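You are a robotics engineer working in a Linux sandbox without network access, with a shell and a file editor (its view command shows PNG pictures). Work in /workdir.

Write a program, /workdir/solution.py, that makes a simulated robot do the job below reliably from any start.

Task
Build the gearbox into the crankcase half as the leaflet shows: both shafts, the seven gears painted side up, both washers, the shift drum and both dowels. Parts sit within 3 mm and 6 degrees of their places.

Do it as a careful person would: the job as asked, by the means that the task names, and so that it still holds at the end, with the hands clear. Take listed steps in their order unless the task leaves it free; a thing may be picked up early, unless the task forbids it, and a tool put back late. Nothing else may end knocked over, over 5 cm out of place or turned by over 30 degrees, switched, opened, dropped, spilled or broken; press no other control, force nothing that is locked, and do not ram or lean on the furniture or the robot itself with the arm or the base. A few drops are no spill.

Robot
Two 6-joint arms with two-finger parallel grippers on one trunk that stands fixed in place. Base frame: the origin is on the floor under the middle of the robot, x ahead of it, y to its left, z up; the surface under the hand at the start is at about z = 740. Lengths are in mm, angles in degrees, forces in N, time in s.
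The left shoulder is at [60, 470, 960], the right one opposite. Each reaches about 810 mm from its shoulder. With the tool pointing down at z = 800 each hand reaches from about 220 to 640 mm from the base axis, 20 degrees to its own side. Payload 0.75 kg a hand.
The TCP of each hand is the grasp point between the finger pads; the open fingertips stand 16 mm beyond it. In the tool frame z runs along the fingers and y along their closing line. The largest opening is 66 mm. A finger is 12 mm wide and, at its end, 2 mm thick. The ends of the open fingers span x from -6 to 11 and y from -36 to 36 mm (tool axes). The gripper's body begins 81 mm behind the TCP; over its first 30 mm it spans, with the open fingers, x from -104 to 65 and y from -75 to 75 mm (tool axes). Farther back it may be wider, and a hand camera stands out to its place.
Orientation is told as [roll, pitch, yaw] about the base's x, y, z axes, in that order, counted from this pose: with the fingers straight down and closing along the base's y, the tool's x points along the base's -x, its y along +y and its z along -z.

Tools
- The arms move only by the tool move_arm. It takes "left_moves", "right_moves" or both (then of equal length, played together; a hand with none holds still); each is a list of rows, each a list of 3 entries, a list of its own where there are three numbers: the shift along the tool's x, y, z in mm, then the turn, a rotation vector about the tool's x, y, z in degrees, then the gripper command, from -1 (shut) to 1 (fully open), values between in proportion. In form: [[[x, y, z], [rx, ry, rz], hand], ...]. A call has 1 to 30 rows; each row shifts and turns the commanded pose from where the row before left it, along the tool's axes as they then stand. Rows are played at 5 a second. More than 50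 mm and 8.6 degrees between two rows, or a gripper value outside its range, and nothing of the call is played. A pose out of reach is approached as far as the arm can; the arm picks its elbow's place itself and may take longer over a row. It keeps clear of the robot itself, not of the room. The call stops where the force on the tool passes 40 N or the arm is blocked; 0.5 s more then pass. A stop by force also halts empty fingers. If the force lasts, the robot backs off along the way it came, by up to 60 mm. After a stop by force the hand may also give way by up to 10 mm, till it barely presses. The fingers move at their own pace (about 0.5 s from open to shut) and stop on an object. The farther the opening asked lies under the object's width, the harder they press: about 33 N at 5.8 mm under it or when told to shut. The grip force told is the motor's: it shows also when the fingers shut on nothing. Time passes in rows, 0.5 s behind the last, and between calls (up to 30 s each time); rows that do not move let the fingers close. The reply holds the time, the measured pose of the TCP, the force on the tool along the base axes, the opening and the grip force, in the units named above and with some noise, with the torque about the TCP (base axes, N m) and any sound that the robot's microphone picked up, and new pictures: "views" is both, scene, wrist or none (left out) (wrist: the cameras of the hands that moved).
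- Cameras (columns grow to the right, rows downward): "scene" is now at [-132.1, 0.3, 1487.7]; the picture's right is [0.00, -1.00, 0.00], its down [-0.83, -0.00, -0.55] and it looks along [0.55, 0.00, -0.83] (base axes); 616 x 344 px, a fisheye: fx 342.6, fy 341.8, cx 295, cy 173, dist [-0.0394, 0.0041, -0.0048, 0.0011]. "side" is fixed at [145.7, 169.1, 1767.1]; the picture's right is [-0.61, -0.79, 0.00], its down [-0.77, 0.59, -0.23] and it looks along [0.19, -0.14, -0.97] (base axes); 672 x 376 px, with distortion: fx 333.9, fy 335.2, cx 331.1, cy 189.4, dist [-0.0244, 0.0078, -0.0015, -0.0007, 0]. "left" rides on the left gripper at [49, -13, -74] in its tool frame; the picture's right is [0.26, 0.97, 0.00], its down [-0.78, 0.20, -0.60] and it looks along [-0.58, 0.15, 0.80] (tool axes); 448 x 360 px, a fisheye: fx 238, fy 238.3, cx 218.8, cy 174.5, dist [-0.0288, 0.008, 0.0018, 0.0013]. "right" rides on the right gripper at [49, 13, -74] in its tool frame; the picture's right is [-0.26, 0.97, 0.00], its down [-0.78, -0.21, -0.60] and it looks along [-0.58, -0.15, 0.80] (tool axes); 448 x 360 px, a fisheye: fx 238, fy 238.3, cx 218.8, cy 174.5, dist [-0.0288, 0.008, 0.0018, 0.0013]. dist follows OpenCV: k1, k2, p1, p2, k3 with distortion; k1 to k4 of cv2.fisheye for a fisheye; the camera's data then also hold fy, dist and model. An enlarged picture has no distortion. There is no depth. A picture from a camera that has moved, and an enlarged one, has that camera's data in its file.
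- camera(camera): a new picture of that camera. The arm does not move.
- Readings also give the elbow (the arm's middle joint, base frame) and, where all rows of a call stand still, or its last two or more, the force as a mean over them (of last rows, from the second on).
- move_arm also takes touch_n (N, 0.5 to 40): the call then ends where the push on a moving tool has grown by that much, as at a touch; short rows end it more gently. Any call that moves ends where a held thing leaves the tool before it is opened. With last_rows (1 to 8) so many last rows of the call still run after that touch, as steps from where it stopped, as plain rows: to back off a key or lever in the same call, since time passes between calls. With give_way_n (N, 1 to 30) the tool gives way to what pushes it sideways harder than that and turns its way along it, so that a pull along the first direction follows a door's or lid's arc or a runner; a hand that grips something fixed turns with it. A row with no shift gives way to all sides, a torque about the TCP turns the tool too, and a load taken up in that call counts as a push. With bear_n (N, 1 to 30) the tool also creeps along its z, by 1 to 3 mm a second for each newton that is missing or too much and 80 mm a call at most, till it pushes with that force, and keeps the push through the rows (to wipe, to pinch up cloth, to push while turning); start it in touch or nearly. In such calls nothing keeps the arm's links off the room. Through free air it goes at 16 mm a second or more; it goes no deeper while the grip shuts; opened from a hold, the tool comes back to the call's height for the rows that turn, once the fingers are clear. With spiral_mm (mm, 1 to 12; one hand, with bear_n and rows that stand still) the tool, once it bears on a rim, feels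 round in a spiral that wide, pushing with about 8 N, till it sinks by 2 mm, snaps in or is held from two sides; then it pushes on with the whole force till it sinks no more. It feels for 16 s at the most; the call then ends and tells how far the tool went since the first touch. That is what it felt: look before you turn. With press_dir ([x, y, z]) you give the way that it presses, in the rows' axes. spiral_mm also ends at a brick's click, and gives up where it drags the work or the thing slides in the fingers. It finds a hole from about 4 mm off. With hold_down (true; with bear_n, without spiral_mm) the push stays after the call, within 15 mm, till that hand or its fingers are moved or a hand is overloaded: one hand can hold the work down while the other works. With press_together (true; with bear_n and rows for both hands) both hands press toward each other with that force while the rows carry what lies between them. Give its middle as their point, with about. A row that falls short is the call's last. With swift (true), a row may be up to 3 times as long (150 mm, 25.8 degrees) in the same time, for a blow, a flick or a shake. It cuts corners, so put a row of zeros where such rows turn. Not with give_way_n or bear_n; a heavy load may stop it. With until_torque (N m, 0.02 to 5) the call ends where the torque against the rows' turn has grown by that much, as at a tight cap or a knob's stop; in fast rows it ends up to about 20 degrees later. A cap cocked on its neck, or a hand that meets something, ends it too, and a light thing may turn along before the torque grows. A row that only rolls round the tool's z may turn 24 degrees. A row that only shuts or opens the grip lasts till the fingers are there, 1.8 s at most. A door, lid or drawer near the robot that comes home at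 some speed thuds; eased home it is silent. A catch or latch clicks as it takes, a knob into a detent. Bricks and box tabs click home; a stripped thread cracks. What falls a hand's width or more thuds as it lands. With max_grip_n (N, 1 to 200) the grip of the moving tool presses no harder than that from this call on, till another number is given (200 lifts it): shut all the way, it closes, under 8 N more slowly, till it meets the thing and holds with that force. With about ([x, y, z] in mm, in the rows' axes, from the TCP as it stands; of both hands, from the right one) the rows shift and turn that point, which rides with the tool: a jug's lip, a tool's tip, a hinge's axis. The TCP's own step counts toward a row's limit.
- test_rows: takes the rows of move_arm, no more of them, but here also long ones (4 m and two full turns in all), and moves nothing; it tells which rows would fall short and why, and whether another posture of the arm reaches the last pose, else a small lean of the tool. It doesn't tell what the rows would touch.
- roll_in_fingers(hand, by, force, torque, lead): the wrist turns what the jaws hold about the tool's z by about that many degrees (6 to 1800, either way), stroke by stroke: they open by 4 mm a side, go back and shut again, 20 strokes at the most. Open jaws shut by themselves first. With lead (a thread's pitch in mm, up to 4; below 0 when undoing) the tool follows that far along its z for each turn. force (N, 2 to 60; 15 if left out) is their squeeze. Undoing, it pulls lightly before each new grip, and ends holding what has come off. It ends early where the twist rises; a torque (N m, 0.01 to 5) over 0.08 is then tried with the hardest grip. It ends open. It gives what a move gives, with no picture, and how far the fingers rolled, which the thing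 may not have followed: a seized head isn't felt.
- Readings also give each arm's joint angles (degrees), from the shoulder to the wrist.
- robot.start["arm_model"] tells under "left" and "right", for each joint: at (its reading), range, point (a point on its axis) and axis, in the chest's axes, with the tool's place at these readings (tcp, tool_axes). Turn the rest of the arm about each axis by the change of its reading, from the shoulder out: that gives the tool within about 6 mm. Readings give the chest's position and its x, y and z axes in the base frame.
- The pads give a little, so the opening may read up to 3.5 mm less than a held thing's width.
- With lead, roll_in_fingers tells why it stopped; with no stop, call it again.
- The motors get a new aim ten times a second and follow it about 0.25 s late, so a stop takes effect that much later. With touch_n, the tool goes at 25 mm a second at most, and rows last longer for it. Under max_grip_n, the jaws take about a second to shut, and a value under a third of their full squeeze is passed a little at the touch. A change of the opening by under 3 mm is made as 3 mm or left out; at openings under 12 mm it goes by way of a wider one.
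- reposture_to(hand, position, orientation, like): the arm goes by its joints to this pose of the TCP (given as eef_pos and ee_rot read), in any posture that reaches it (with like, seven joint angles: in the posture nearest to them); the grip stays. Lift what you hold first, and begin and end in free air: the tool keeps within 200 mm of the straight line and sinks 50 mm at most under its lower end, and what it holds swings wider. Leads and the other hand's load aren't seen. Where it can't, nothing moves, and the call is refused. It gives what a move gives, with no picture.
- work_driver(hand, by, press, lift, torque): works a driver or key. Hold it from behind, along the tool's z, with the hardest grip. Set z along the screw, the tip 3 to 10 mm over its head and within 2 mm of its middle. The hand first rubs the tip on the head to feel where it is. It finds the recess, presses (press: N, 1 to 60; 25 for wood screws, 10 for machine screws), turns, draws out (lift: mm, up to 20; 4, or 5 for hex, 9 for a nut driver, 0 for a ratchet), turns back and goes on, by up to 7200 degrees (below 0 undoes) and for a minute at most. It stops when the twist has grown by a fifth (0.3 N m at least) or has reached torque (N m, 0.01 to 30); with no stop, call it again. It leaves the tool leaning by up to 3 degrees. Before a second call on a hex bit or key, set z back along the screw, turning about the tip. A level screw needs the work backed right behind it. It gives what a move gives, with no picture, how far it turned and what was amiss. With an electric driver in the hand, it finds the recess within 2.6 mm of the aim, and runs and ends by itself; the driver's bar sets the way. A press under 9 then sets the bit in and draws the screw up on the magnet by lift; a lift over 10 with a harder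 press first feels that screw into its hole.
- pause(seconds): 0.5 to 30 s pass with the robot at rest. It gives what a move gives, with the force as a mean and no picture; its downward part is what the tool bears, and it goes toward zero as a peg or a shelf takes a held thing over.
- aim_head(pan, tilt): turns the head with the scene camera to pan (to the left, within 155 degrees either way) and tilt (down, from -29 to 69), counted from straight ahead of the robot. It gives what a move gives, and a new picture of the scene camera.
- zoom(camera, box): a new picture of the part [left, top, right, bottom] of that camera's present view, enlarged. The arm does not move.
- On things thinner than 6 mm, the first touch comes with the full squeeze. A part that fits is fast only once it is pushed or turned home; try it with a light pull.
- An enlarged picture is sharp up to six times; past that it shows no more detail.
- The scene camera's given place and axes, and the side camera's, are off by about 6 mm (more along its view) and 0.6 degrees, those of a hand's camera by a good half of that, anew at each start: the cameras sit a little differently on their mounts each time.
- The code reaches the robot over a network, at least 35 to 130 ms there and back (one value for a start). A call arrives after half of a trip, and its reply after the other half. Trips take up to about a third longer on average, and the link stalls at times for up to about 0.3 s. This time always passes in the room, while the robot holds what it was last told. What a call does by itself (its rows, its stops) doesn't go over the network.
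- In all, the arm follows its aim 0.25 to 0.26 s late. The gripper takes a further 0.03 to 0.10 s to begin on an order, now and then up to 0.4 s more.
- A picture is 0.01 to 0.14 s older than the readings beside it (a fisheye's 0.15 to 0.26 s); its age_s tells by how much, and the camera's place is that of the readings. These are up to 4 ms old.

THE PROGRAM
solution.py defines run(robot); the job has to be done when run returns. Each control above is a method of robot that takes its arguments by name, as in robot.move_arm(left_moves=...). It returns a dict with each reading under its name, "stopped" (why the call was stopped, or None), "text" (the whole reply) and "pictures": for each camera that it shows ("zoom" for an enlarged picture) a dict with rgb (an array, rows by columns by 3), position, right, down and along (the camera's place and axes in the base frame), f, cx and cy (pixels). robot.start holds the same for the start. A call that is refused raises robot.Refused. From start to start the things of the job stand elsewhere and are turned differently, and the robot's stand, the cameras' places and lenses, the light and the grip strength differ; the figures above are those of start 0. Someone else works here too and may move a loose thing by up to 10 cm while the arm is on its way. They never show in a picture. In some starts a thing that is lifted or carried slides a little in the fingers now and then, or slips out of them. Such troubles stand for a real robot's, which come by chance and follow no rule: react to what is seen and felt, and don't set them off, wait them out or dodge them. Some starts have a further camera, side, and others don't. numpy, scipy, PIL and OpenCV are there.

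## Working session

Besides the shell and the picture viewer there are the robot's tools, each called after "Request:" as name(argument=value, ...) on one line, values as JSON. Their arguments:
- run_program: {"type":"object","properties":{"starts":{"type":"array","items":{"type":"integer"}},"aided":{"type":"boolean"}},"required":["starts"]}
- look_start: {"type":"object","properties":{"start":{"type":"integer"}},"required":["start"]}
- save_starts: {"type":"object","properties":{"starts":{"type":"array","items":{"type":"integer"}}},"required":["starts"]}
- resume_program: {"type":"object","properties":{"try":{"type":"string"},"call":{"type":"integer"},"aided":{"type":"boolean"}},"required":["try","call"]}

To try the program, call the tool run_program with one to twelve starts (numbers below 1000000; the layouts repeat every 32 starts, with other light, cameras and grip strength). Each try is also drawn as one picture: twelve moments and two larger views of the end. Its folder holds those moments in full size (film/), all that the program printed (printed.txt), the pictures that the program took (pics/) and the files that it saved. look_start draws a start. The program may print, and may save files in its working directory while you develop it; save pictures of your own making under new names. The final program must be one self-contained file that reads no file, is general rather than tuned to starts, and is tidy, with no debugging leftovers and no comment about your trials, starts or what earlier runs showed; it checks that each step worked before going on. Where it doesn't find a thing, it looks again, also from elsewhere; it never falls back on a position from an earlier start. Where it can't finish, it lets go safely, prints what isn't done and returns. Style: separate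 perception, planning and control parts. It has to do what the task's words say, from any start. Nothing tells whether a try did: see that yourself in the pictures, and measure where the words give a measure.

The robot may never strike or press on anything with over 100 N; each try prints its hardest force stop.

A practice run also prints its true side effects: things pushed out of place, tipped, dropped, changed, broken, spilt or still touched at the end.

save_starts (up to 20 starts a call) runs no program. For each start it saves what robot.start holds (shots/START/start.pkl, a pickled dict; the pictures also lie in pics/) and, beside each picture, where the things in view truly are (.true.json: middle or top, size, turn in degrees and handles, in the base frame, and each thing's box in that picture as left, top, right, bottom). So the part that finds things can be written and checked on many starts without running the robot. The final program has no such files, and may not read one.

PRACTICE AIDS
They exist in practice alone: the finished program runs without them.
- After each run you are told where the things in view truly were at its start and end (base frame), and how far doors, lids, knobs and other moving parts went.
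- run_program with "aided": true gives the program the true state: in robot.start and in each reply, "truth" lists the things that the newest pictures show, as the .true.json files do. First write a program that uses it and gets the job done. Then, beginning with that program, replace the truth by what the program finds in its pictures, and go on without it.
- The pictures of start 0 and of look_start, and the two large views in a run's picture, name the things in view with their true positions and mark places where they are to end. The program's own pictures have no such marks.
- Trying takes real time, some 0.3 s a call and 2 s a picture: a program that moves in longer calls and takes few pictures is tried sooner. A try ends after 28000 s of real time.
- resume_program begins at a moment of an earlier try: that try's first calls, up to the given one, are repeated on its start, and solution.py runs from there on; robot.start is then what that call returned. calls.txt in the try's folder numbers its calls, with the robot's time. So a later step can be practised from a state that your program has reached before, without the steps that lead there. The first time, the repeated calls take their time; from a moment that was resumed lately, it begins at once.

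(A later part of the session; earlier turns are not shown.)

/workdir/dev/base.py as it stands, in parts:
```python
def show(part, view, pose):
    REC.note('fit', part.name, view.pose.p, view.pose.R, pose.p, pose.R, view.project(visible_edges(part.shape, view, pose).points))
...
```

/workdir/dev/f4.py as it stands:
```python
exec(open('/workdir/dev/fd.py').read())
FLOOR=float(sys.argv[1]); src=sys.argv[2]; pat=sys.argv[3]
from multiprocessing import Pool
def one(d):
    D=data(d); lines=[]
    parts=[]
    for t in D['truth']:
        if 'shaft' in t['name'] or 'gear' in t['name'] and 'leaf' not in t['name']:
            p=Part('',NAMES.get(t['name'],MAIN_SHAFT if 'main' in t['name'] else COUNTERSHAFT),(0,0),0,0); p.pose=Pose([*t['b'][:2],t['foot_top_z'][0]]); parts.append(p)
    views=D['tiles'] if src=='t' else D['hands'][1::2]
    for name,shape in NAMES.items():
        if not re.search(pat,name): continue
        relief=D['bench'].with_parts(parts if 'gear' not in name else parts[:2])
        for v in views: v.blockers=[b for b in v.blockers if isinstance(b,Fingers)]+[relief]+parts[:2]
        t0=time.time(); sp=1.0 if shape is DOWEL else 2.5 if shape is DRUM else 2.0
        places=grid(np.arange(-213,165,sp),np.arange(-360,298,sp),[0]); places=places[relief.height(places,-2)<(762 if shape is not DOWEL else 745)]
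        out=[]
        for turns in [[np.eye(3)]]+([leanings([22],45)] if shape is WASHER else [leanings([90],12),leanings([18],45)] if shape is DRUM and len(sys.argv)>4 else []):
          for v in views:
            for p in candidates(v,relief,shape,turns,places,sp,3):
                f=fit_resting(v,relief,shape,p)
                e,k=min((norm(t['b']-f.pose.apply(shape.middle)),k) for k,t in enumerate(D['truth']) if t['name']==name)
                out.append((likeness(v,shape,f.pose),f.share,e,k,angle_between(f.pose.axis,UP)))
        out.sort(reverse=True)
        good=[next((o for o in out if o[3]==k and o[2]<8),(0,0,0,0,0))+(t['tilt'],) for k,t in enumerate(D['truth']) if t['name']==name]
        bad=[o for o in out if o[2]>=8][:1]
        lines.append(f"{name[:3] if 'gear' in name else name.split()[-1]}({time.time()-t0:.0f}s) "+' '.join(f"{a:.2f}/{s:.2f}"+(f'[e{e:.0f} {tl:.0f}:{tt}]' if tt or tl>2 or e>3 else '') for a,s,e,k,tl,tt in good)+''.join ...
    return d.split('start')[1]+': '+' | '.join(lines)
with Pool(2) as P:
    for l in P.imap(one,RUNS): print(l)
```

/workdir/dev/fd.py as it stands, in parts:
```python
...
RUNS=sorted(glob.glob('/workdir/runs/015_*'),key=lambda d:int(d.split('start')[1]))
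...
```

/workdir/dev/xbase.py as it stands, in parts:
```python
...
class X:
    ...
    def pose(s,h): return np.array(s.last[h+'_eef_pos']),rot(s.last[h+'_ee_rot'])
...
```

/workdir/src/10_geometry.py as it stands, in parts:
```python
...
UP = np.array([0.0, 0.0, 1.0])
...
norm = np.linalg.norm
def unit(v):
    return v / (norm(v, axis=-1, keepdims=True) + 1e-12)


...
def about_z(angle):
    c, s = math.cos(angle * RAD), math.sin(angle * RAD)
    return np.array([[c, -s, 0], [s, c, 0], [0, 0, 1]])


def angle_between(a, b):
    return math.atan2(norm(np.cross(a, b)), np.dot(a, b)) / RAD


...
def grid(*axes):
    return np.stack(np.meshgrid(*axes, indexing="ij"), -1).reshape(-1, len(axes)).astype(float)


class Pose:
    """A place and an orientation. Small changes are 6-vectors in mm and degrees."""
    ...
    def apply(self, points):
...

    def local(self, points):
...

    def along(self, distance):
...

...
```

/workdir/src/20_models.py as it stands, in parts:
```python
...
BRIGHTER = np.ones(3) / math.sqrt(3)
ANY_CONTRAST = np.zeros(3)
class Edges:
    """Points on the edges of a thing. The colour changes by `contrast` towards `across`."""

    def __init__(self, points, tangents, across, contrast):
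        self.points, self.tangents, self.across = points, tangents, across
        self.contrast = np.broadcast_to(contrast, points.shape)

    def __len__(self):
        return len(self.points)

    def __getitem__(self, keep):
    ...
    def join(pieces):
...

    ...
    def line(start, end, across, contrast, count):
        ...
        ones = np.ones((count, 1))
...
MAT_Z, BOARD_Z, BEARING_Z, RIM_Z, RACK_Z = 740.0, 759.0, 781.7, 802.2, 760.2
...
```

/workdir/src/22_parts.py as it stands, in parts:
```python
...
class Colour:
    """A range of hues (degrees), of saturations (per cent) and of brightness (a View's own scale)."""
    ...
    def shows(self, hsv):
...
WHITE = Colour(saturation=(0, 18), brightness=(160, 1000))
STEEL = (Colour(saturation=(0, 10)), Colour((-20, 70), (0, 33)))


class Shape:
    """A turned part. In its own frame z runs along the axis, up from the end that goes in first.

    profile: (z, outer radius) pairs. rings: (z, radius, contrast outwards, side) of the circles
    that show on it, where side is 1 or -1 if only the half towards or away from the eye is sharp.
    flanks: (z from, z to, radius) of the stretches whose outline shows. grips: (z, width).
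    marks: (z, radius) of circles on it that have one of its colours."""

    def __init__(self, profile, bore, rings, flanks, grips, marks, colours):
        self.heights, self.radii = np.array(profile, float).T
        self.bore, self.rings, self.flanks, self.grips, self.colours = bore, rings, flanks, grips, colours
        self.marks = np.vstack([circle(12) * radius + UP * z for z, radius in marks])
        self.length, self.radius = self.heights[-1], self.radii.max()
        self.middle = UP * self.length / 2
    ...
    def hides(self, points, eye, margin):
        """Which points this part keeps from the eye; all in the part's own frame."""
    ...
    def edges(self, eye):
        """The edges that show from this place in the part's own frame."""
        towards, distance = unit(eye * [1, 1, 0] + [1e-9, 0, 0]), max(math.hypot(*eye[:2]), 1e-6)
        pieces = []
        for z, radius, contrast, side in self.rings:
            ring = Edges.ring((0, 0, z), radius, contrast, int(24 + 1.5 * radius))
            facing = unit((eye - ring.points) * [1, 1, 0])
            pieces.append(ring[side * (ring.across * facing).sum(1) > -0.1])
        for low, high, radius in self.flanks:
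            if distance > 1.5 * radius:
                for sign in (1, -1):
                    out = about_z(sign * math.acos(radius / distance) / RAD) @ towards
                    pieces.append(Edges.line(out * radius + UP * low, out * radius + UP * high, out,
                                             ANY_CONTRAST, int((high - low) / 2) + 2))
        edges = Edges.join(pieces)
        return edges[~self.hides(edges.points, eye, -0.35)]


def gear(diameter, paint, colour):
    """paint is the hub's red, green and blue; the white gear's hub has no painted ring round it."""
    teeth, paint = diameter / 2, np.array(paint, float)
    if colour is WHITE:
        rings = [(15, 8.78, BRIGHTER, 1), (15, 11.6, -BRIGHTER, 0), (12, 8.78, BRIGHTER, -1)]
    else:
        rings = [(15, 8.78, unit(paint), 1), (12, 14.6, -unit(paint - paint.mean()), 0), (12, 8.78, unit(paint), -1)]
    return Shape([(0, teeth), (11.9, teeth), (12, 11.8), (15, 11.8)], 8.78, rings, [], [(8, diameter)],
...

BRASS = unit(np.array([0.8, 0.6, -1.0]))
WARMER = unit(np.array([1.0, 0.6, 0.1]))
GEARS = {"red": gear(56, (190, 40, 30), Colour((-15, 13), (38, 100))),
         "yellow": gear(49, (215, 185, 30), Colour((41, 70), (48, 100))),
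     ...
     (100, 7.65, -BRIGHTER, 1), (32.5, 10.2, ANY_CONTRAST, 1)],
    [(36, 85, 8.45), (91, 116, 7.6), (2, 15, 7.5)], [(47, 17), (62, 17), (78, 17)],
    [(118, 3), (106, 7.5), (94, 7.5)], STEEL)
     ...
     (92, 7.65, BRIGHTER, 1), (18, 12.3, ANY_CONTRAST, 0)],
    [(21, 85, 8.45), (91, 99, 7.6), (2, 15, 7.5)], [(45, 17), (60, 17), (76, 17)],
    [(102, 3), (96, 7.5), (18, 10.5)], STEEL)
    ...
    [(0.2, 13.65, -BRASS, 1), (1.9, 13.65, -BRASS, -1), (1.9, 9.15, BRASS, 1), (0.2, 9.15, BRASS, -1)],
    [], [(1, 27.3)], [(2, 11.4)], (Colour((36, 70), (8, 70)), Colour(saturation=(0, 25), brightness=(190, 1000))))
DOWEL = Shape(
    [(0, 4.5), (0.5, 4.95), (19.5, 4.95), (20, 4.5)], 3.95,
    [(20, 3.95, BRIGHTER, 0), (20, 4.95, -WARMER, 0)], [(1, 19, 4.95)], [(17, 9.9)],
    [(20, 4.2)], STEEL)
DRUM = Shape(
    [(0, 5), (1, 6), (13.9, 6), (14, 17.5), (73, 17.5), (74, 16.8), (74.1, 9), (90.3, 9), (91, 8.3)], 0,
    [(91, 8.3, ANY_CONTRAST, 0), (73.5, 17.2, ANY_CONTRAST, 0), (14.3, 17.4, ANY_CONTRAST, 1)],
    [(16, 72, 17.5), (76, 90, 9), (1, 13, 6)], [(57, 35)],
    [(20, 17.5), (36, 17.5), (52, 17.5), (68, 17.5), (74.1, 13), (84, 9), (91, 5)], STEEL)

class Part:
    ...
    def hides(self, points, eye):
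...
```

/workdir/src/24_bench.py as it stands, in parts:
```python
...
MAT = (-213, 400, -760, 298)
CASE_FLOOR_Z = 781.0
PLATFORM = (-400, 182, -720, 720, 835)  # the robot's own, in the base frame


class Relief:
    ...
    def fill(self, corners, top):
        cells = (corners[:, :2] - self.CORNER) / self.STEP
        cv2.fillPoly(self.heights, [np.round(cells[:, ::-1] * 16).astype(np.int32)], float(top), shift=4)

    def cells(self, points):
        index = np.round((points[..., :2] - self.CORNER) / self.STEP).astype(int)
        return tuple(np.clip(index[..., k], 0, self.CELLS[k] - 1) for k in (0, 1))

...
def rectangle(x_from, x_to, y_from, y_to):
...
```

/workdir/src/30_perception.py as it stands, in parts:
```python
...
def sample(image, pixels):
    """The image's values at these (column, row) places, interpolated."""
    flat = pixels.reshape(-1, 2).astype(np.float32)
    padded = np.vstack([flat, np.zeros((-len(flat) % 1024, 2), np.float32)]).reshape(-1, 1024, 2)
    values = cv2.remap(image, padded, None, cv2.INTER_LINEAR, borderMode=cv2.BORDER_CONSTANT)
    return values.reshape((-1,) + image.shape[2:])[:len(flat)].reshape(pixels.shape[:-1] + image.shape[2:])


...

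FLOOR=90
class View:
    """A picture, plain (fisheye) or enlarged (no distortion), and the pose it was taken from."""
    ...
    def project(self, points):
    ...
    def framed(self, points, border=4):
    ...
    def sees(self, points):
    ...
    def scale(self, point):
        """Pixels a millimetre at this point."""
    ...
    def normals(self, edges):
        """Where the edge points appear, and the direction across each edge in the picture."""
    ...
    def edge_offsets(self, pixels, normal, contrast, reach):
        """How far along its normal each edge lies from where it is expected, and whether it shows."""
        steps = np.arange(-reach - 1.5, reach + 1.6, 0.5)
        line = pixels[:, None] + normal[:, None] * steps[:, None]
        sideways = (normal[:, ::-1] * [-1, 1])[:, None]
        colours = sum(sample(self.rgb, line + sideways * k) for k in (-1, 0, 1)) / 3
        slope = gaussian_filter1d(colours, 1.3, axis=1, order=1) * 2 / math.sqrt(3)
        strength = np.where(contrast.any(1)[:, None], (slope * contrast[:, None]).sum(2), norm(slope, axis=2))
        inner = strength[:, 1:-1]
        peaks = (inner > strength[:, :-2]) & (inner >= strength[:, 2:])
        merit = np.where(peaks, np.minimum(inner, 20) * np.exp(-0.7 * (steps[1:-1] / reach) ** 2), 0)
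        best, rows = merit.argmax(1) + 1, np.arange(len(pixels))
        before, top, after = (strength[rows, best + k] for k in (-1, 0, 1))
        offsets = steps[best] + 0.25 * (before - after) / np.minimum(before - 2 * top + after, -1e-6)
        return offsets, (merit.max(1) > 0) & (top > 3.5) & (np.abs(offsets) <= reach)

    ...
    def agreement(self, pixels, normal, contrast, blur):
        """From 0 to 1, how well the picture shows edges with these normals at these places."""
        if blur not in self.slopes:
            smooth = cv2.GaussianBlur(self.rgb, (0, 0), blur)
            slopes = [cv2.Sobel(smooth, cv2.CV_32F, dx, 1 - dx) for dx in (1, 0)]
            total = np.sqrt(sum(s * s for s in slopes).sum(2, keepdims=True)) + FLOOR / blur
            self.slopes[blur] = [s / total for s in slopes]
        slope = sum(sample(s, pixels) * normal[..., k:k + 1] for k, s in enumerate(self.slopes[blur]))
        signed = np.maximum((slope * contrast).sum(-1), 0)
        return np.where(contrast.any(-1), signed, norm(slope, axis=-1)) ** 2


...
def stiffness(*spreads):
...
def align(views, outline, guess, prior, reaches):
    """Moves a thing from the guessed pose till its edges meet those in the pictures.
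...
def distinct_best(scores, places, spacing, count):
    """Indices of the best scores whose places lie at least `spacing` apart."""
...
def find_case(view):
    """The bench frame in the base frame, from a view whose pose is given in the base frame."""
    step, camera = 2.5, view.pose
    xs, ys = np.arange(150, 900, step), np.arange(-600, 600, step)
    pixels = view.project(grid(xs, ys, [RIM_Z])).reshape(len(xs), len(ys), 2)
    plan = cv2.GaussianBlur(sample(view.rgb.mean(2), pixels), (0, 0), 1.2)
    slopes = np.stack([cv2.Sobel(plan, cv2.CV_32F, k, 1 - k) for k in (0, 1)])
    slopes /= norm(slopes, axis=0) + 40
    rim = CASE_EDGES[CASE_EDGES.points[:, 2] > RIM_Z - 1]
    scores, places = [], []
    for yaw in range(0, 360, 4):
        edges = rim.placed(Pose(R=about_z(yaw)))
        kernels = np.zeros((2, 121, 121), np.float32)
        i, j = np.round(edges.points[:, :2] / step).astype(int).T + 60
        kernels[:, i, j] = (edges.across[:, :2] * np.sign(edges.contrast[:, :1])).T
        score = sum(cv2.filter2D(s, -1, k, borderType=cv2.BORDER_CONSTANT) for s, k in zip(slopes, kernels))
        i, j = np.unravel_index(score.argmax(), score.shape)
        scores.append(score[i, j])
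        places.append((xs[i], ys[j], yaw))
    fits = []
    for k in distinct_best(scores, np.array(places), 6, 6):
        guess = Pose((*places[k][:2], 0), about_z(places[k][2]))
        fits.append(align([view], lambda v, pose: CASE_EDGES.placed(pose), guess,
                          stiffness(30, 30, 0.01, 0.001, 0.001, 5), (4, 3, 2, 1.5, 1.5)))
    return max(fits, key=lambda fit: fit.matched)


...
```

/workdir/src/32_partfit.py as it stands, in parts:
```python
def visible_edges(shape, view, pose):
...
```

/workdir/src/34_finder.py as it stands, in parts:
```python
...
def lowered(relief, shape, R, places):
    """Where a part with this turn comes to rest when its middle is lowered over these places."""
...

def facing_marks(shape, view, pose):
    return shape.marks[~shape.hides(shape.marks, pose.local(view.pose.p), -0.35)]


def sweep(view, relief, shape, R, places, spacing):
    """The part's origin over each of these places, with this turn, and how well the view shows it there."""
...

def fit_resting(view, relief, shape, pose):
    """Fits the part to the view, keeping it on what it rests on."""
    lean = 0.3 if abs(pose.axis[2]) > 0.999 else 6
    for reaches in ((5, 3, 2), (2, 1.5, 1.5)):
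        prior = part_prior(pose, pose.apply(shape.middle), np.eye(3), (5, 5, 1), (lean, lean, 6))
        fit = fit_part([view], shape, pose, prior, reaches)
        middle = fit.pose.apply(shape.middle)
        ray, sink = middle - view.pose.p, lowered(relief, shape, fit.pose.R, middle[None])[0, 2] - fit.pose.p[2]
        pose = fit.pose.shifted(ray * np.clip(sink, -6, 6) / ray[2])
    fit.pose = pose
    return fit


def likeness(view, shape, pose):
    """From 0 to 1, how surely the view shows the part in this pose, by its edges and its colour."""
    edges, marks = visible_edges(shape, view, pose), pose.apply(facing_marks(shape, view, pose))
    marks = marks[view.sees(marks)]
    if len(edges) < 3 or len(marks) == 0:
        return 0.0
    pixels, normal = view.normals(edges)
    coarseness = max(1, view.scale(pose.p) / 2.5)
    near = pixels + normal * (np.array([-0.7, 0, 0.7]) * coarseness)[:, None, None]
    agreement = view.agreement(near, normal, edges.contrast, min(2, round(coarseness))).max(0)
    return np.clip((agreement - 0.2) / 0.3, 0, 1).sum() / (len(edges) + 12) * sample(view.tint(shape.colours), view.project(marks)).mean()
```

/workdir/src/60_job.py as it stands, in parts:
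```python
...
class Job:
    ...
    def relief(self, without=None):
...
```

View /workdir/view/a.png

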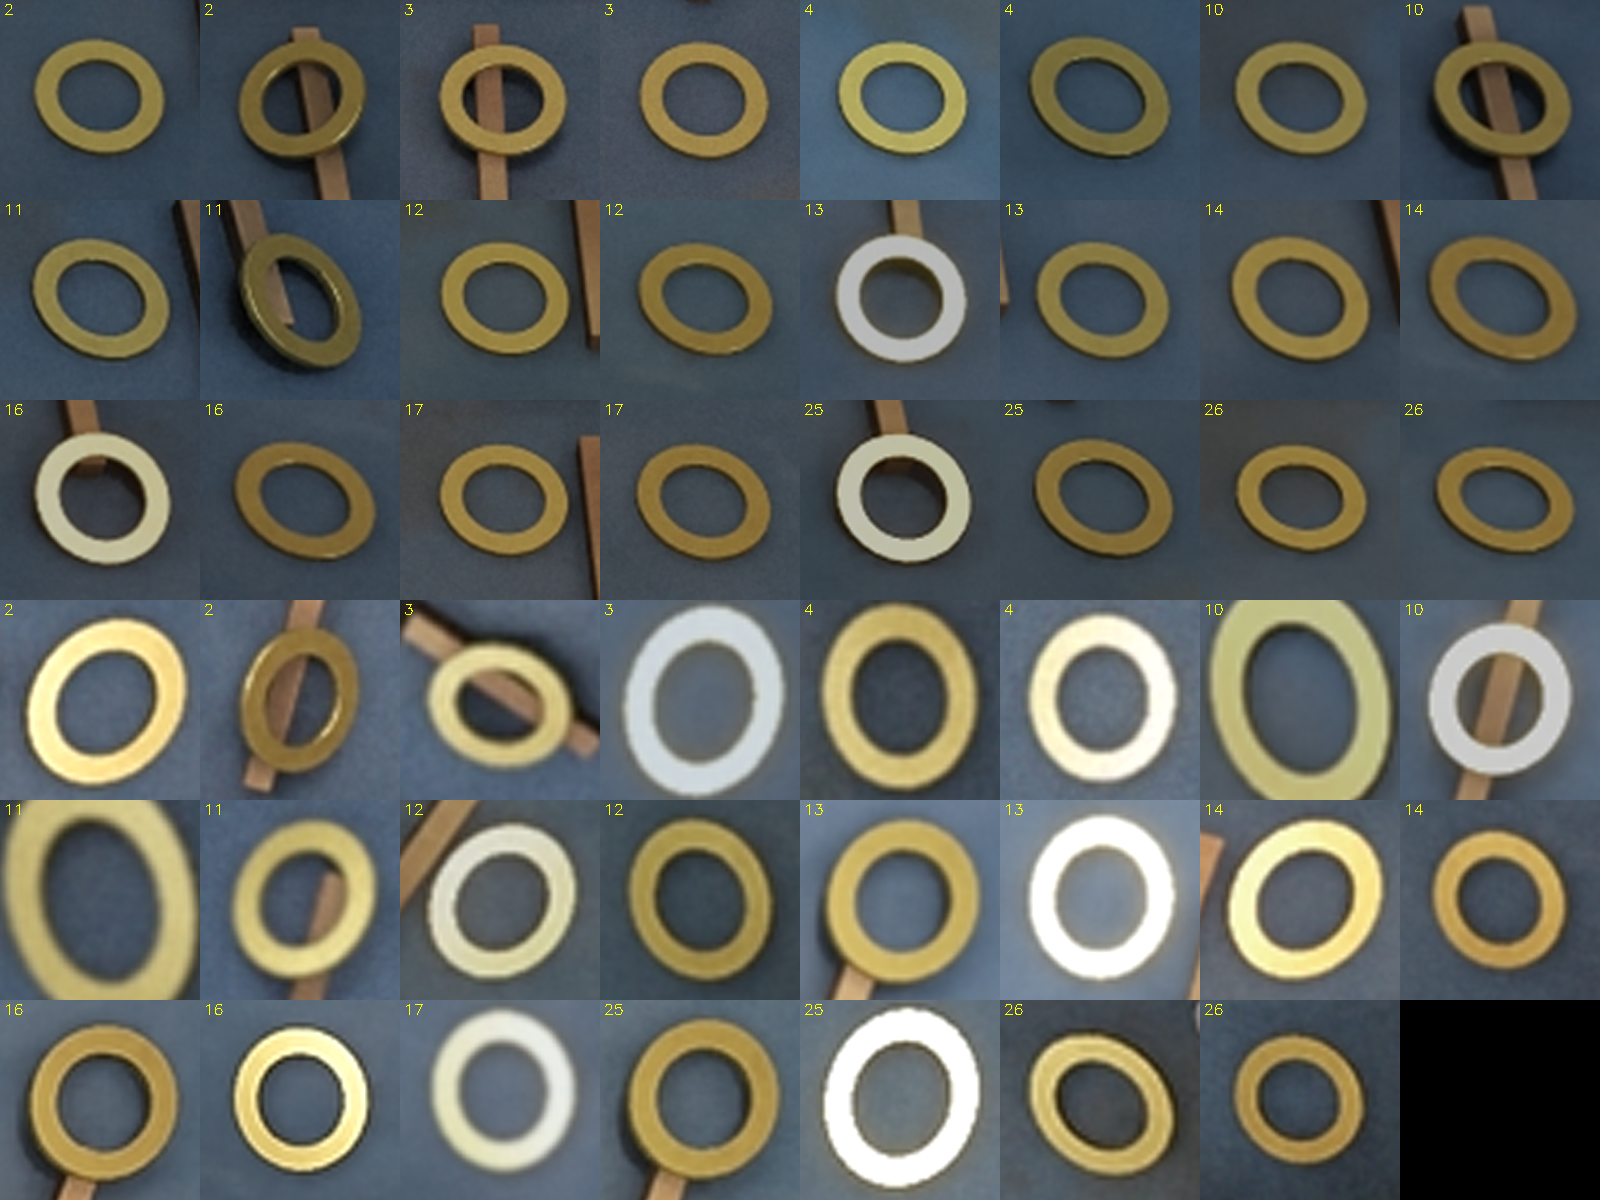

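```bash
cd /workdir; python3 - <<'E'
s=open('src/20_models.py').read()
s=s.replace('''    """Points on the edges of a thing. The colour changes by `contrast` towards `across`."""
''','''    """Points on the edges of a thing. Towards `across` the colour changes by `contrast`.

    A contrast is a direction in red, green and blue, or a pair of them if either may show."""
''').replace("np.broadcast_to(contrast, points.shape)","np.broadcast_to(contrast, (len(points), 2, 3))")
open('src/20_models.py','w').write(s)
s=open('src/30_perception.py').read()
s=s.replace('''        strength = np.where(contrast.any(1)[:, None], (slope * contrast[:, None]).sum(2), norm(slope, axis=2))
''','''        strength = edge_strength(slope, contrast[:, None])
''')
s=s.replace('''        signed = np.maximum((slope * contrast).sum(-1), 0)
        return np.where(contrast.any(-1), signed, norm(slope, axis=-1)) ** 2
''','''        return np.maximum(edge_strength(slope, contrast), 0) ** 2
''')
s=s.replace('''FLOOR=90
''','''def edge_strength(slope, contrast):
    """How much of a change of colour goes the expected way."""
    signed = np.maximum(*((slope * contrast[..., k, :]).sum(-1) for k in (0, 1)))
    return np.where(contrast.any((-2, -1)), signed, norm(slope, axis=-1))


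FLOOR=90
''')
s=s.replace("np.sign(edges.contrast[:, :1])","np.sign(edges.contrast[:, 0, :1])")
open('src/30_perception.py','w').write(s)
s=open('src/22_parts.py').read()
s=s.replace('''BRASS = unit(np.array([0.8, 0.6, -1.0]))
WARMER = unit(np.array([1.0, 0.6, 0.1]))
''','''BRASS = unit(np.array([(0.8, 0.6, -1.0), (1, 0.9, 0.5)]))
BLUER_OR_BRIGHTER = unit(np.array([(-0.6, 0.1, 0.9), (1, 1, 1)]))
BLUER_OR_DARKER = unit(np.array([(-0.9, -0.2, 0.6), (-1, -0.9, -0.7)]))
''').replace("-WARMER","BLUER_OR_DARKER")
s=s.replace('''Colour(saturation=(0, 25), brightness=(190, 1000))))''','''Colour(saturation=(0, 25), brightness=(160, 1000))))''')
s=s.replace("flanks: (z from, z to, radius) of the stretches whose outline shows. grips: (z, width).","flanks: (z from, z to, radius, contrast) of the stretches whose outline shows. grips: (z, width).")
s=s.replace("for low, high, radius in self.flanks:","for low, high, radius, contrast in self.flanks:").replace("ANY_CONTRAST, int((high - low) / 2) + 2))","contrast, int((high - low) / 2) + 2))")
s=s.replace("[(36, 85, 8.45), (91, 116, 7.6), (2, 15, 7.5)], [(47","[(36, 85, 8.45, ANY_CONTRAST), (91, 116, 7.6, ANY_CONTRAST), (2, 15, 7.5, ANY_CONTRAST)],\n    [(47")
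s=s.replace("[(21, 85, 8.45), (91, 99, 7.6), (2, 15, 7.5)], [(45","[(21, 85, 8.45, ANY_CONTRAST), (91, 99, 7.6, ANY_CONTRAST), (2, 15, 7.5, ANY_CONTRAST)],\n    [(45")
s=s.replace("[(1, 19, 4.95)]","[(1, 19, 4.95, ANY_CONTRAST)]")
s=s.replace("[(16, 72, 17.5), (76, 90, 9), (1, 13, 6)], [(57, 35)],","[(16, 72, 17.5, BLUER_OR_BRIGHTER), (76, 90, 9, ANY_CONTRAST), (1, 13, 6, BLUER_OR_BRIGHTER)], [(57, 35)],")
open('src/22_parts.py','w').write(s)
s=open('dev/f4.py').read()
s=s.replace("angle_between(f.pose.axis,UP)))","angle_between(f.pose.axis,UP),v,f.pose))").replace("out.sort(reverse=True)","out.sort(key=lambda o:-o[0])").replace("(0,0,0,0,0))","(0,0,0,0,0,None,None))").replace("for a,s,e,k,tl,tt in good","for a,s,e,k,tl,_,_,tt in good")
s=s.replace("        lines.append(","        for o in [g for g in good if g[0]<LIM and g[5]]+bad: ims.append(draw(o[5],shape,o[6],f\"{d.split('start')[1]} {'x' if o[2]>=8 else ''}{o[0]:.2f}/{o[1]:.2f}\"))\n        lines.append(")
s=s.replace("lines=[]","lines=[]; ims=[]").replace("+' | '.join(lines)","+' | '.join(lines),ims").replace("    for l in P.imap(one,RUNS): print(l)","    A=[]\n    for l,ims in P.imap(one,RUNS): print(l); A+=ims\nmontage(A[:48],8,'a.png')")
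s=s.replace("from multi","LIM=0.5\nfrom multi")
open('dev/f4.py','w').write(s)
open('dev/fd.py','a').write('''
def draw(v,shape,pose,label,S=220):
    m=pose.apply(shape.middle); c=v.project(m); r=(max(shape.length/2,shape.radius)+10)*v.scale(m)*1.1
    M=np.array([[S/2/r,0,S/2-c[0]*S/2/r],[0,S/2/r,S/2-c[1]*S/2/r]])
    im=np.clip(cv2.warpAffine(v.rgb,M,(S,S),flags=cv2.INTER_CUBIC),0,255).astype(np.uint8)
    for x,y in v.project(visible_edges(shape,v,pose).points)@M[:,:2].T+M[:,2]: im[int(np.clip(round(y),0,S-1)),int(np.clip(round(x),0,S-1))]=(255,0,255)
    cv2.putText(im,label,(3,14),0,0.5,(255,255,0),1); return im
''')
E
export OMP_NUM_THREADS=1; time python3 dev/f4.py 40 t 'wash|dowel|drum' all
```

```text
2: washer(3s) 0.88/0.74[e1 3:0] 0.84/0.82[e1 31:30] x0.43/0.30 | dowel(2s) 0.73/0.73 0.41/0.52 x0.36/0.18 | drum(42s) 0.44/0.51 x0.38/0.27
3: washer(2s) 0.88/0.78 0.88/0.71[e1 3:0] x0.57/0.40 | dowel(2s) 0.70/0.74 0.48/0.66 x0.30/0.32 | drum(41s) 0.61/0.54 x0.35/0.23
4: washer(4s) 0.88/0.62 0.87/0.61 x0.50/0.41 | dowel(1s) 0.69/0.62 0.00/0.00 x0.37/0.30 | drum(49s) 0.38/0.38[e6 94:90] x0.40/0.28
10: washer(2s) 0.88/0.71[e1 3:0] 0.85/0.81[e1 2:0] x0.50/0.45 | dowel(1s) 0.41/0.64 0.00/0.00 x0.36/0.33 | drum(44s) 0.44/0.59 x0.42/0.55
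11: washer(2s) 0.88/0.71[e1 4:0] 0.73/0.68[e0 23:22] x0.49/0.37 | dowel(2s) 0.73/0.70 0.63/0.71 x0.36/0.28 | drum(44s) 0.00/0.00 x0.40/0.33
12: washer(4s) 0.88/0.74[e1 3:0] 0.86/0.66 x0.63/0.53 | dowel(2s) 0.65/0.65 0.70/0.73 x0.35/0.34 | drum(43s) 0.37/0.43[e2 89:90] x0.37/0.30
13: washer(3s) 0.88/0.92[e1 16:17] 0.88/0.66 x0.59/0.44 | dowel(2s) 0.73/0.71 0.48/0.56 x0.36/0.23 | drum(47s) 0.70/0.57 x0.46/0.35
14: washer(3s) 0.88/0.74[e1 3:0] 0.86/0.70 x0.64/0.43 | dowel(2s) 0.40/0.54 0.73/0.68 x0.37/0.18 | drum(50s) 0.58/0.65[e1 20:19] x0.55/0.63
16: washer(4s) 0.88/0.92[e1 18:18] 0.86/0.68 x0.61/0.48 | dowel(2s) 0.73/0.63 0.68/0.56 x0.68/0.49 | drum(47s) 0.51/0.48 x0.42/0.37
17: washer(3s) 0.88/0.71[e1 3:0] 0.88/0.69[e1 4:0] x0.53/0.42 | dowel(2s) 0.74/0.64 0.00/0.00 x0.33/0.31 | drum(47s) 0.54/0.48 x0.34/0.40
25: washer(5s) 0.88/0.92[e1 17:18] 0.87/0.60 x0.64/0.47 | dowel(2s) 0.70/0.62 0.51/0.63 x0.33/0.37 | drum(35s) 0.28/0.23[e4 89:90] x0.47/0.53
26: washer(3s) 0.88/0.61 0.87/0.57 x0.56/0.45 | dowel(2s) 0.76/0.78 0.75/0.60 x0.31/0.22 | drum(36s) 0.54/0.59 x0.38/0.29
real	4m59.942s
user	9m42.015s
sys	0m2.093s
```

View /workdir/view/a.png

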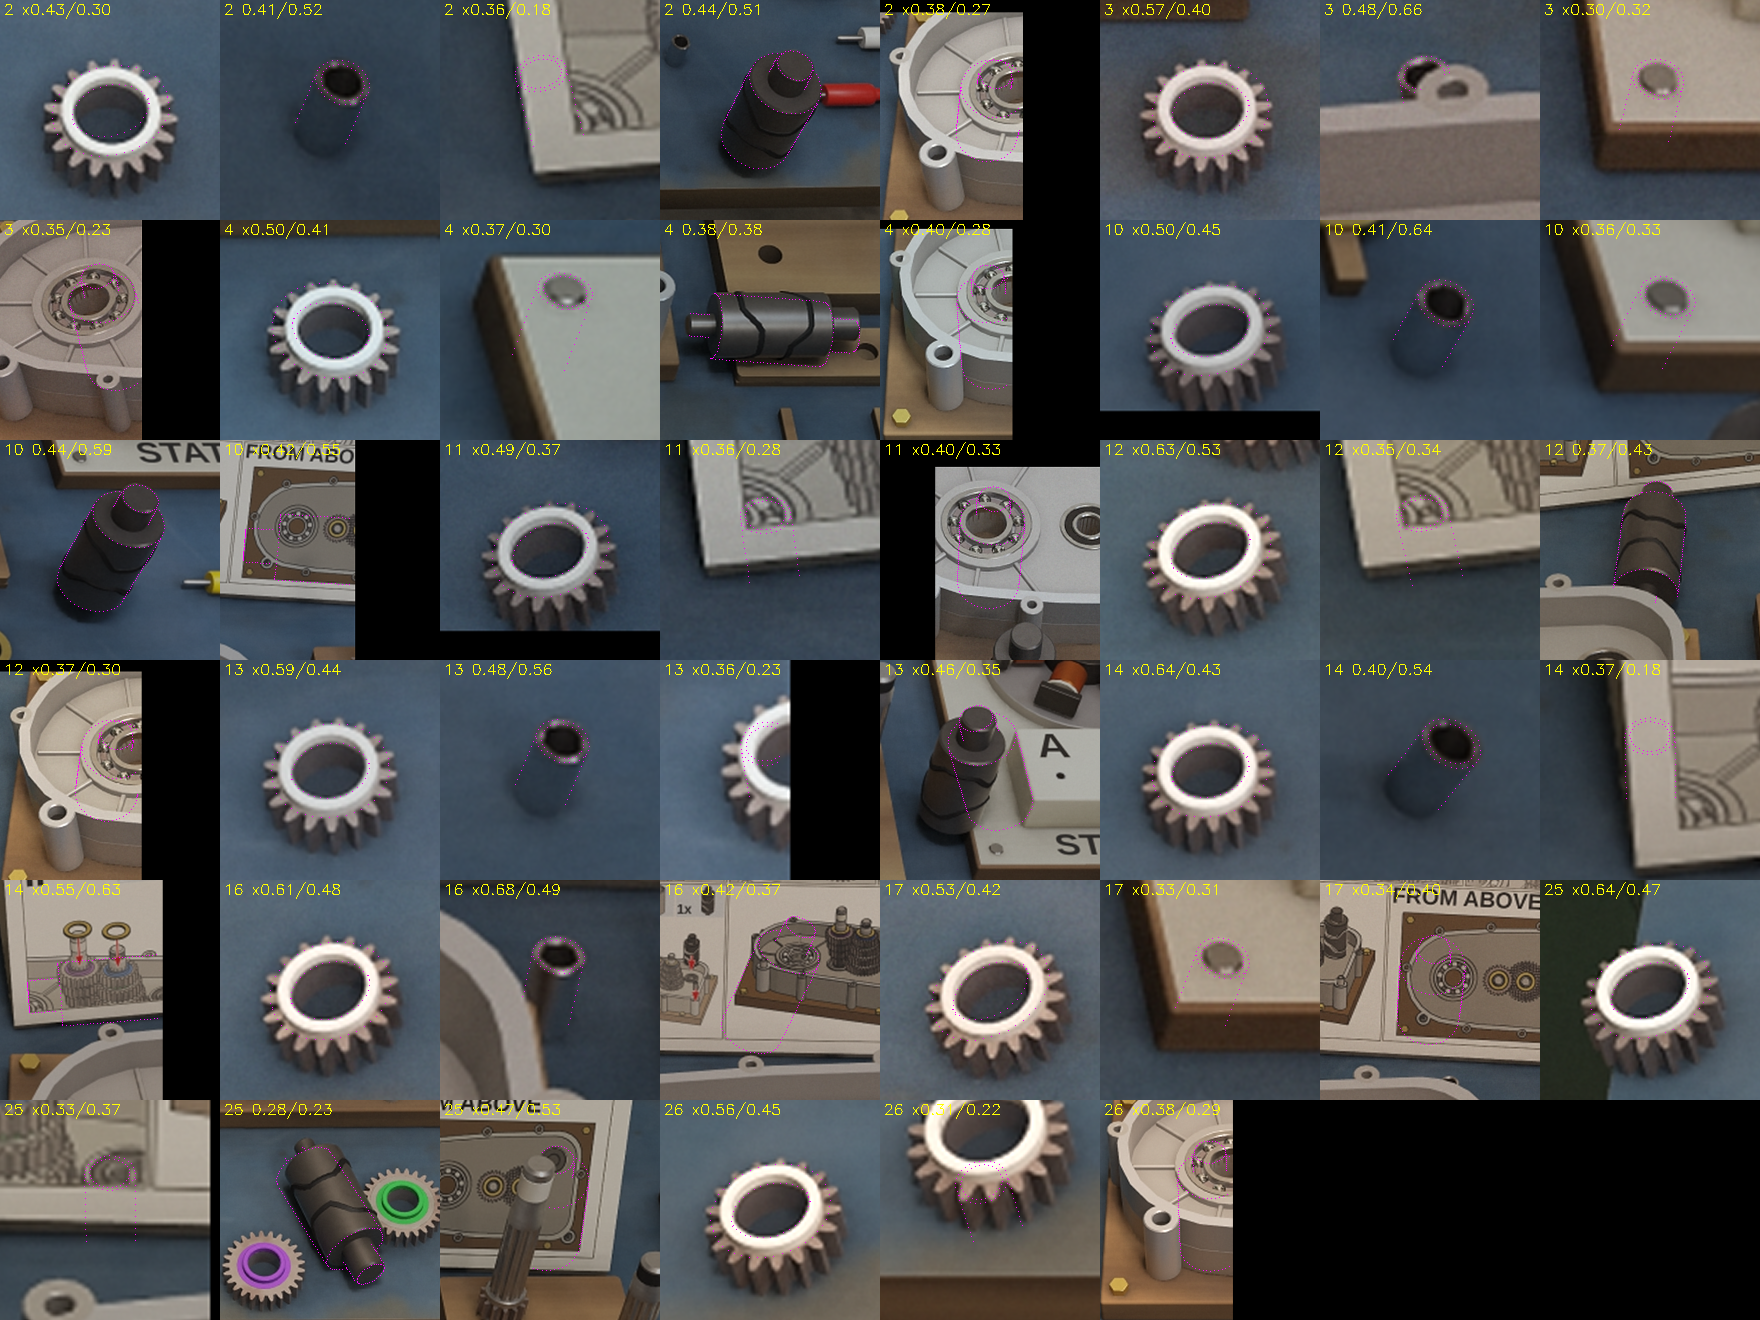

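```bash
cd /workdir; python3 - <<'E'
s=open('src/22_parts.py').read()
s=s.replace("BRASS = unit(np.array([(0.8, 0.6, -1.0), (1, 0.9, 0.5)]))","BRASS = np.array([(0.57, 0.42, -0.71), (0.25, 0.22, 0.12)])")
s=s.replace("(84, 9), (91, 5)], STEEL)","(84, 9), (91, 5)], DARK_STEEL)")
s=s.replace("STEEL = (Colour(saturation=(0, 10)), Colour((-20, 70), (0, 33)))\n","STEEL = (Colour(saturation=(0, 10)), Colour((-20, 70), (0, 33)))\nDARK_STEEL = (Colour(saturation=(0, 12), brightness=(0, 120)), Colour((-20, 70), (0, 33), (0, 120)))\n")
s=s.replace('''        return edges[~self.hides(edges.points, eye, -0.35)]
''','''        return edges[~self.hides(edges.points, eye, -0.35)]

    def marks_seen(self, eye):
        return self.marks[~self.hides(self.marks, eye, -0.35)]

    def halo(self, edges, eye):
        """Points a little outside the outline that these edges have from this place."""
        points = edges.points + edges.across * 2.5
        return points[~self.hides(points + unit(points - eye) * 200, eye, 1.0)]
''')
open('src/22_parts.py','w').write(s)
s=open('src/24_bench.py').read()
s=s.replace('''CASE_FLOOR_Z = 781.0
''','''CASE_FLOOR_Z = 781.0
LEAFLET_WIDTH, LEAFLET_DEPTH = 420.0, 195.0
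LEAFLET_SLOPE = np.array([134.0, 0.0, 265.0])  # from the sheet's foot to its top
''')
s=s.replace('''    def cells(self, points):''','''    def add_leaflet(self, foot):
        for x in np.arange(-2, LEAFLET_DEPTH, 3):
            top = MAT_Z + LEAFLET_SLOPE[2] * min(1, (x + 7) / LEAFLET_SLOPE[0])
            self.fill(foot.apply(rectangle(x, x + 4, -LEAFLET_WIDTH / 2 - 3, LEAFLET_WIDTH / 2 + 3)), top)

    def cells(self, points):''')
s=s.replace('''shift=4)
''','''shift=4)
        self.grown = {0: self.heights}
''')
open('src/24_bench.py','w').write(s)
s=open('src/34_finder.py').read()
a=s.index('def facing_marks'); b=s.index('def fit_resting')
s=s[:a]+'''def sweep(view, shape, R, origins, spacing):
    """How well the view shows the part, with this turn, at each of these places near one another."""
    middle = Pose(np.median(origins, 0), R)
    eye, tint = middle.local(view.pose.p), view.tint(shape.colours)

    def share(points):
        return sample(tint, view.project(origins[:, None] + points @ R.T)).sum(1) / max(len(points), 1)

    scores = share(shape.marks_seen(eye))
    if scores.max() < 0.4:
        return scores * 0
    edges = shape.edges(eye)
    edges = edges[::max(1, len(edges) // 45)]
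    scores = np.where(scores < 0.4, 0, np.maximum(scores - 0.7 * share(shape.halo(edges, eye)), 0))
    if scores.any():
        normal = view.normals(edges.placed(middle))[1]
        pixels = view.project(origins[scores > 0, None] + edges.points @ R.T)
        blur = max(1, round(view.scale(middle.p) * spacing * 0.5))
        scores[scores > 0] *= view.agreement(pixels, normal, edges.contrast, blur).mean(1)
    return scores


def candidates(view, relief, shape, turns, places, spacing, count):
    """The poses in which the view most likely shows the part, resting over one of these places."""
    height = (shape.marks @ turns[0][2]).mean() - (shape.hull @ turns[0][2]).min()
    spots = places * [1, 1, 0] + UP * (relief.height(places, -2) + height)[:, None]
    spots = spots[view.framed(spots)]
    if len(spots) == 0:
        return []
    window = int(2.4 * norm(shape.marks[:, :2], axis=1).max() * view.scale(spots.mean(0))) + 1
    spots = spots[sample(cv2.blur(view.tint(shape.colours), (window, window)), view.project(spots)) > shape.fill]
    spots = spots[view.sees(spots + UP * shape.length / 5)]
    cell_of = np.unique(np.floor(spots[:, :2] / 50), axis=0, return_inverse=True)[1]
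    scores, poses = [], []
    for cell in np.unique(cell_of):
        for R in turns:
            origins = lowered(relief, shape, R, spots[cell_of == cell])
            score = sweep(view, shape, R, origins, spacing)
            for k in distinct_best(np.where(score > 0, score, -np.inf), origins, 6, 2):
                scores.append(score[k])
                poses.append(Pose(origins[k], R))
    ends = np.array([[*pose.p, *pose.along(max(shape.length, 20))] for pose in poses])
    return [poses[k] for k in distinct_best(scores, ends, 7, count)] if poses else []


'''+s[b:s.index('def likeness')]+'''def likeness(view, shape, pose):
    """From 0 to 1, how surely the view shows the part in this pose, by its edges and its colour."""
    def share(points):
        points = pose.apply(points)
        tints = sample(view.tint(shape.colours), view.project(points[view.sees(points)]))
        return tints.sum() / (len(tints) + 0.1)

    eye = pose.local(view.pose.p)
    edges = visible_edges(shape, view, pose)
    if len(edges) < 3:
        return 0.0
    pixels, normal = view.normals(edges)
    coarseness = max(1, view.scale(pose.p) / 2.5)
    near = pixels + normal * (np.array([-0.7, 0, 0.7]) * coarseness)[:, None, None]
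    agreement = view.agreement(near, normal, edges.contrast, min(2, round(coarseness))).max(0)
    colour = share(shape.marks_seen(eye)) - 0.7 * share(shape.halo(shape.edges(eye), eye))
    return np.clip((agreement - 0.1) / 0.25, 0, 1).sum() / (len(edges) + 12) * np.clip(colour / 0.7, 0, 1)


def find_leaflet(view):
    """The middle of the leaflet's foot, with x across the foot and away from the robot."""
    left, right = np.array([(0, LEAFLET_WIDTH / 2, 3), (0, -LEAFLET_WIDTH / 2, 3)])
    edges = Edges.join([Edges.line(left, right, -unit(LEAFLET_SLOPE), -BRIGHTER, 30),
                        *(Edges.line(end, end + LEAFLET_SLOPE * 0.7, unit(end), -BRIGHTER, 12) for end in (left, right))])
    places = grid(np.arange(70, 330, 5), np.arange(-200, 200, 5), [MAT_Z])
    best = (-1, None)
    for yaw in range(-24, 25, 2):
        turned = edges.placed(Pose(R=about_z(yaw)))
        normal = view.normals(turned.placed(Pose(places.mean(0))))[1]
        scores = view.agreement(view.project(places[:, None] + turned.points), normal, edges.contrast, 1).mean(1)
        best = max(best, (scores.max(), Pose(places[scores.argmax()], about_z(yaw))), key=lambda option: option[0])

    def outline(_, pose):
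        placed = edges.placed(pose)
        return placed[view.sees(placed.points)]

    return align([view], outline, best[1], stiffness(10, 10, 0.01, 0.001, 0.001, 3), (2, 1.5))
'''
s=s.replace("shape.fill","(0.2 if shape.bore else 0.45)").replace("for reaches in ((5, 3, 2), (2, 1.5, 1.5)):","for reaches in ((8, 6, 4, 3) if shape.length > 50 else (4, 3), (2, 1.5, 1.5)):")
open('src/34_finder.py','w').write(s)
s=open('src/30_perception.py').read()
s=s.replace('''    flat = pixels.reshape(-1, 2).astype(np.float32)
    padded = np.vstack([flat, np.zeros((-len(flat) % 1024, 2), np.float32)]).reshape(-1, 1024, 2)
''','''    flat = pixels.reshape(-1, 2).astype(np.float32)
    padded = np.vstack([flat, np.zeros((1024 - len(flat) % 1024, 2), np.float32)]).reshape(-1, 1024, 2)
''')
open('src/30_perception.py','w').write(s)
s=open('dev/f4.py').read()
s=s.replace("    parts=[]\n","""    parts=[]
    lf=find_leaflet(D['scene']); t=[t for t in D['truth'] if 'leaflet' in t['name']][0]; D['bench'].add_leaflet(lf.pose)
    lines.append(f"leaf {lf.share:.2f} {lf.pose.local(t['b'])[:2].round()} {math.degrees(math.atan2(lf.pose.R[1,0],lf.pose.R[0,0]))-t['yaw']-90:.1f}")
""").replace("relief.height(places,-2)<(762 if shape is not DOWEL else 745)]","(relief.height(places,-2)<762)&(relief.height(places,2)==D['bench'].height(places,2))]").replace("2.5 if shape is DRUM","3 if shape is DRUM")
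open('dev/f4.py','w').write(s)
E
export OMP_NUM_THREADS=1; time python3 dev/f4.py 40 t 'wash|dowel|drum' all
```

```text
2: leaf 0.85 [95. -3.] -0.0 | washer(2s) 0.84/0.86 0.54/0.84[e1 31:30] x0.09/0.24 | dowel(2s) 0.80/0.72 0.59/0.53 x0.44/0.33 | drum(11s) 0.75/0.51 x0.54/0.36
3: leaf 0.84 [92.  0.] 0.1 | washer(2s) 0.45/0.85 0.86/0.91 x0.19/0.24 | dowel(2s) 0.76/0.74 0.58/0.66 x0.40/0.27 | drum(8s) 0.85/0.54 x0.44/0.25
4: leaf 0.87 [94. -2.] 0.3 | washer(4s) 0.86/0.79 0.88/0.71 x0.03/0.07 | dowel(3s) 0.84/0.64 0.00/0.00 x0.48/0.29 | drum(11s) 0.38/0.37[e6 94:90] x0.29/0.19
10: leaf 0.87 [95. -4.] 0.5 | washer(2s) 0.83/0.90 0.42/0.85 x0.44/0.83 | dowel(3s) 0.63/0.64 0.00/0.00 x0.42/0.31 | drum(10s) 0.80/0.50 x0.67/0.46
11: leaf 0.84 [96. -3.] 0.4 | washer(2s) 0.86/0.80 0.49/0.68[e0 23:22] x0.00/0.17 | dowel(2s) 0.81/0.70 0.78/0.73 x0.44/0.30 | drum(9s) 0.29/0.48 x0.33/0.27
12: leaf 0.76 [92. -3.] -0.0 | washer(3s) 0.82/0.87 0.88/0.80 x0.08/0.14 | dowel(2s) 0.79/0.65 0.39/0.63 x0.46/0.42 | drum(10s) 0.56/0.42[e2 89:90] x0.41/0.26
13: leaf 0.87 [92. -1.] -0.6 | washer(2s) 0.03/0.58[e4 0:17] 0.87/0.91 x0.09/0.14 | dowel(2s) 0.80/0.71 0.64/0.56 x0.44/0.39 | drum(8s) 0.86/0.58 x0.72/0.45
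14: leaf 0.82 [92. -2.] 0.1 | washer(2s) 0.87/0.91 0.88/0.83 x0.00/0.06 | dowel(2s) 0.57/0.56 0.78/0.69 x0.54/0.36 | drum(13s) 0.86/0.66[e4 19:19] x0.67/0.37
16: leaf 0.81 [90. -3.] -0.2 | washer(3s) 0.03/0.54[e4 0:18] 0.88/0.78 x0.07/0.24 | dowel(3s) 0.82/0.63 0.78/0.56 x0.78/0.48 | drum(11s) 0.60/0.47 x0.58/0.44
17: leaf 0.85 [92. -2.] -0.1 | washer(3s) 0.80/0.91 0.88/0.77 x0.10/0.18 | dowel(2s) 0.81/0.64 0.00/0.00 x0.46/0.32 | drum(9s) 0.79/0.48 x0.39/0.25
25: leaf 0.76 [92. -1.] 0.6 | washer(3s) 0.02/0.51[e7 0:18] 0.87/0.68 x0.03/0.10 | dowel(3s) 0.76/0.62 0.66/0.66 x0.40/0.30 | drum(13s) 0.42/0.26[e4 85:90] x0.40/0.42
26: leaf 0.85 [97. -2.] 0.0 | washer(3s) 0.85/0.62 0.88/0.68 x0.19/0.30 | dowel(2s) 0.83/0.80 0.48/0.72 x0.42/0.31 | drum(10s) 0.81/0.60 x0.51/0.31
real	1m42.110s
user	3m17.365s
sys	0m2.362s
```

```bash
cd /workdir; sed -i 's/return np.maximum(edge_strength(slope, contrast), 0) \*\* 2/return np.maximum(edge_strength(slope, unit(contrast)), 0) ** 2/' src/30_perception.py; sed -i 's/LIM=0.5/LIM=0.6/' dev/f4.py; export OMP_NUM_THREADS=1; time python3 dev/f4.py 40 t 'dowel|drum' all >/dev/null
```

```text
real	1m21.150s
user	2m36.830s
sys	0m2.097s
```

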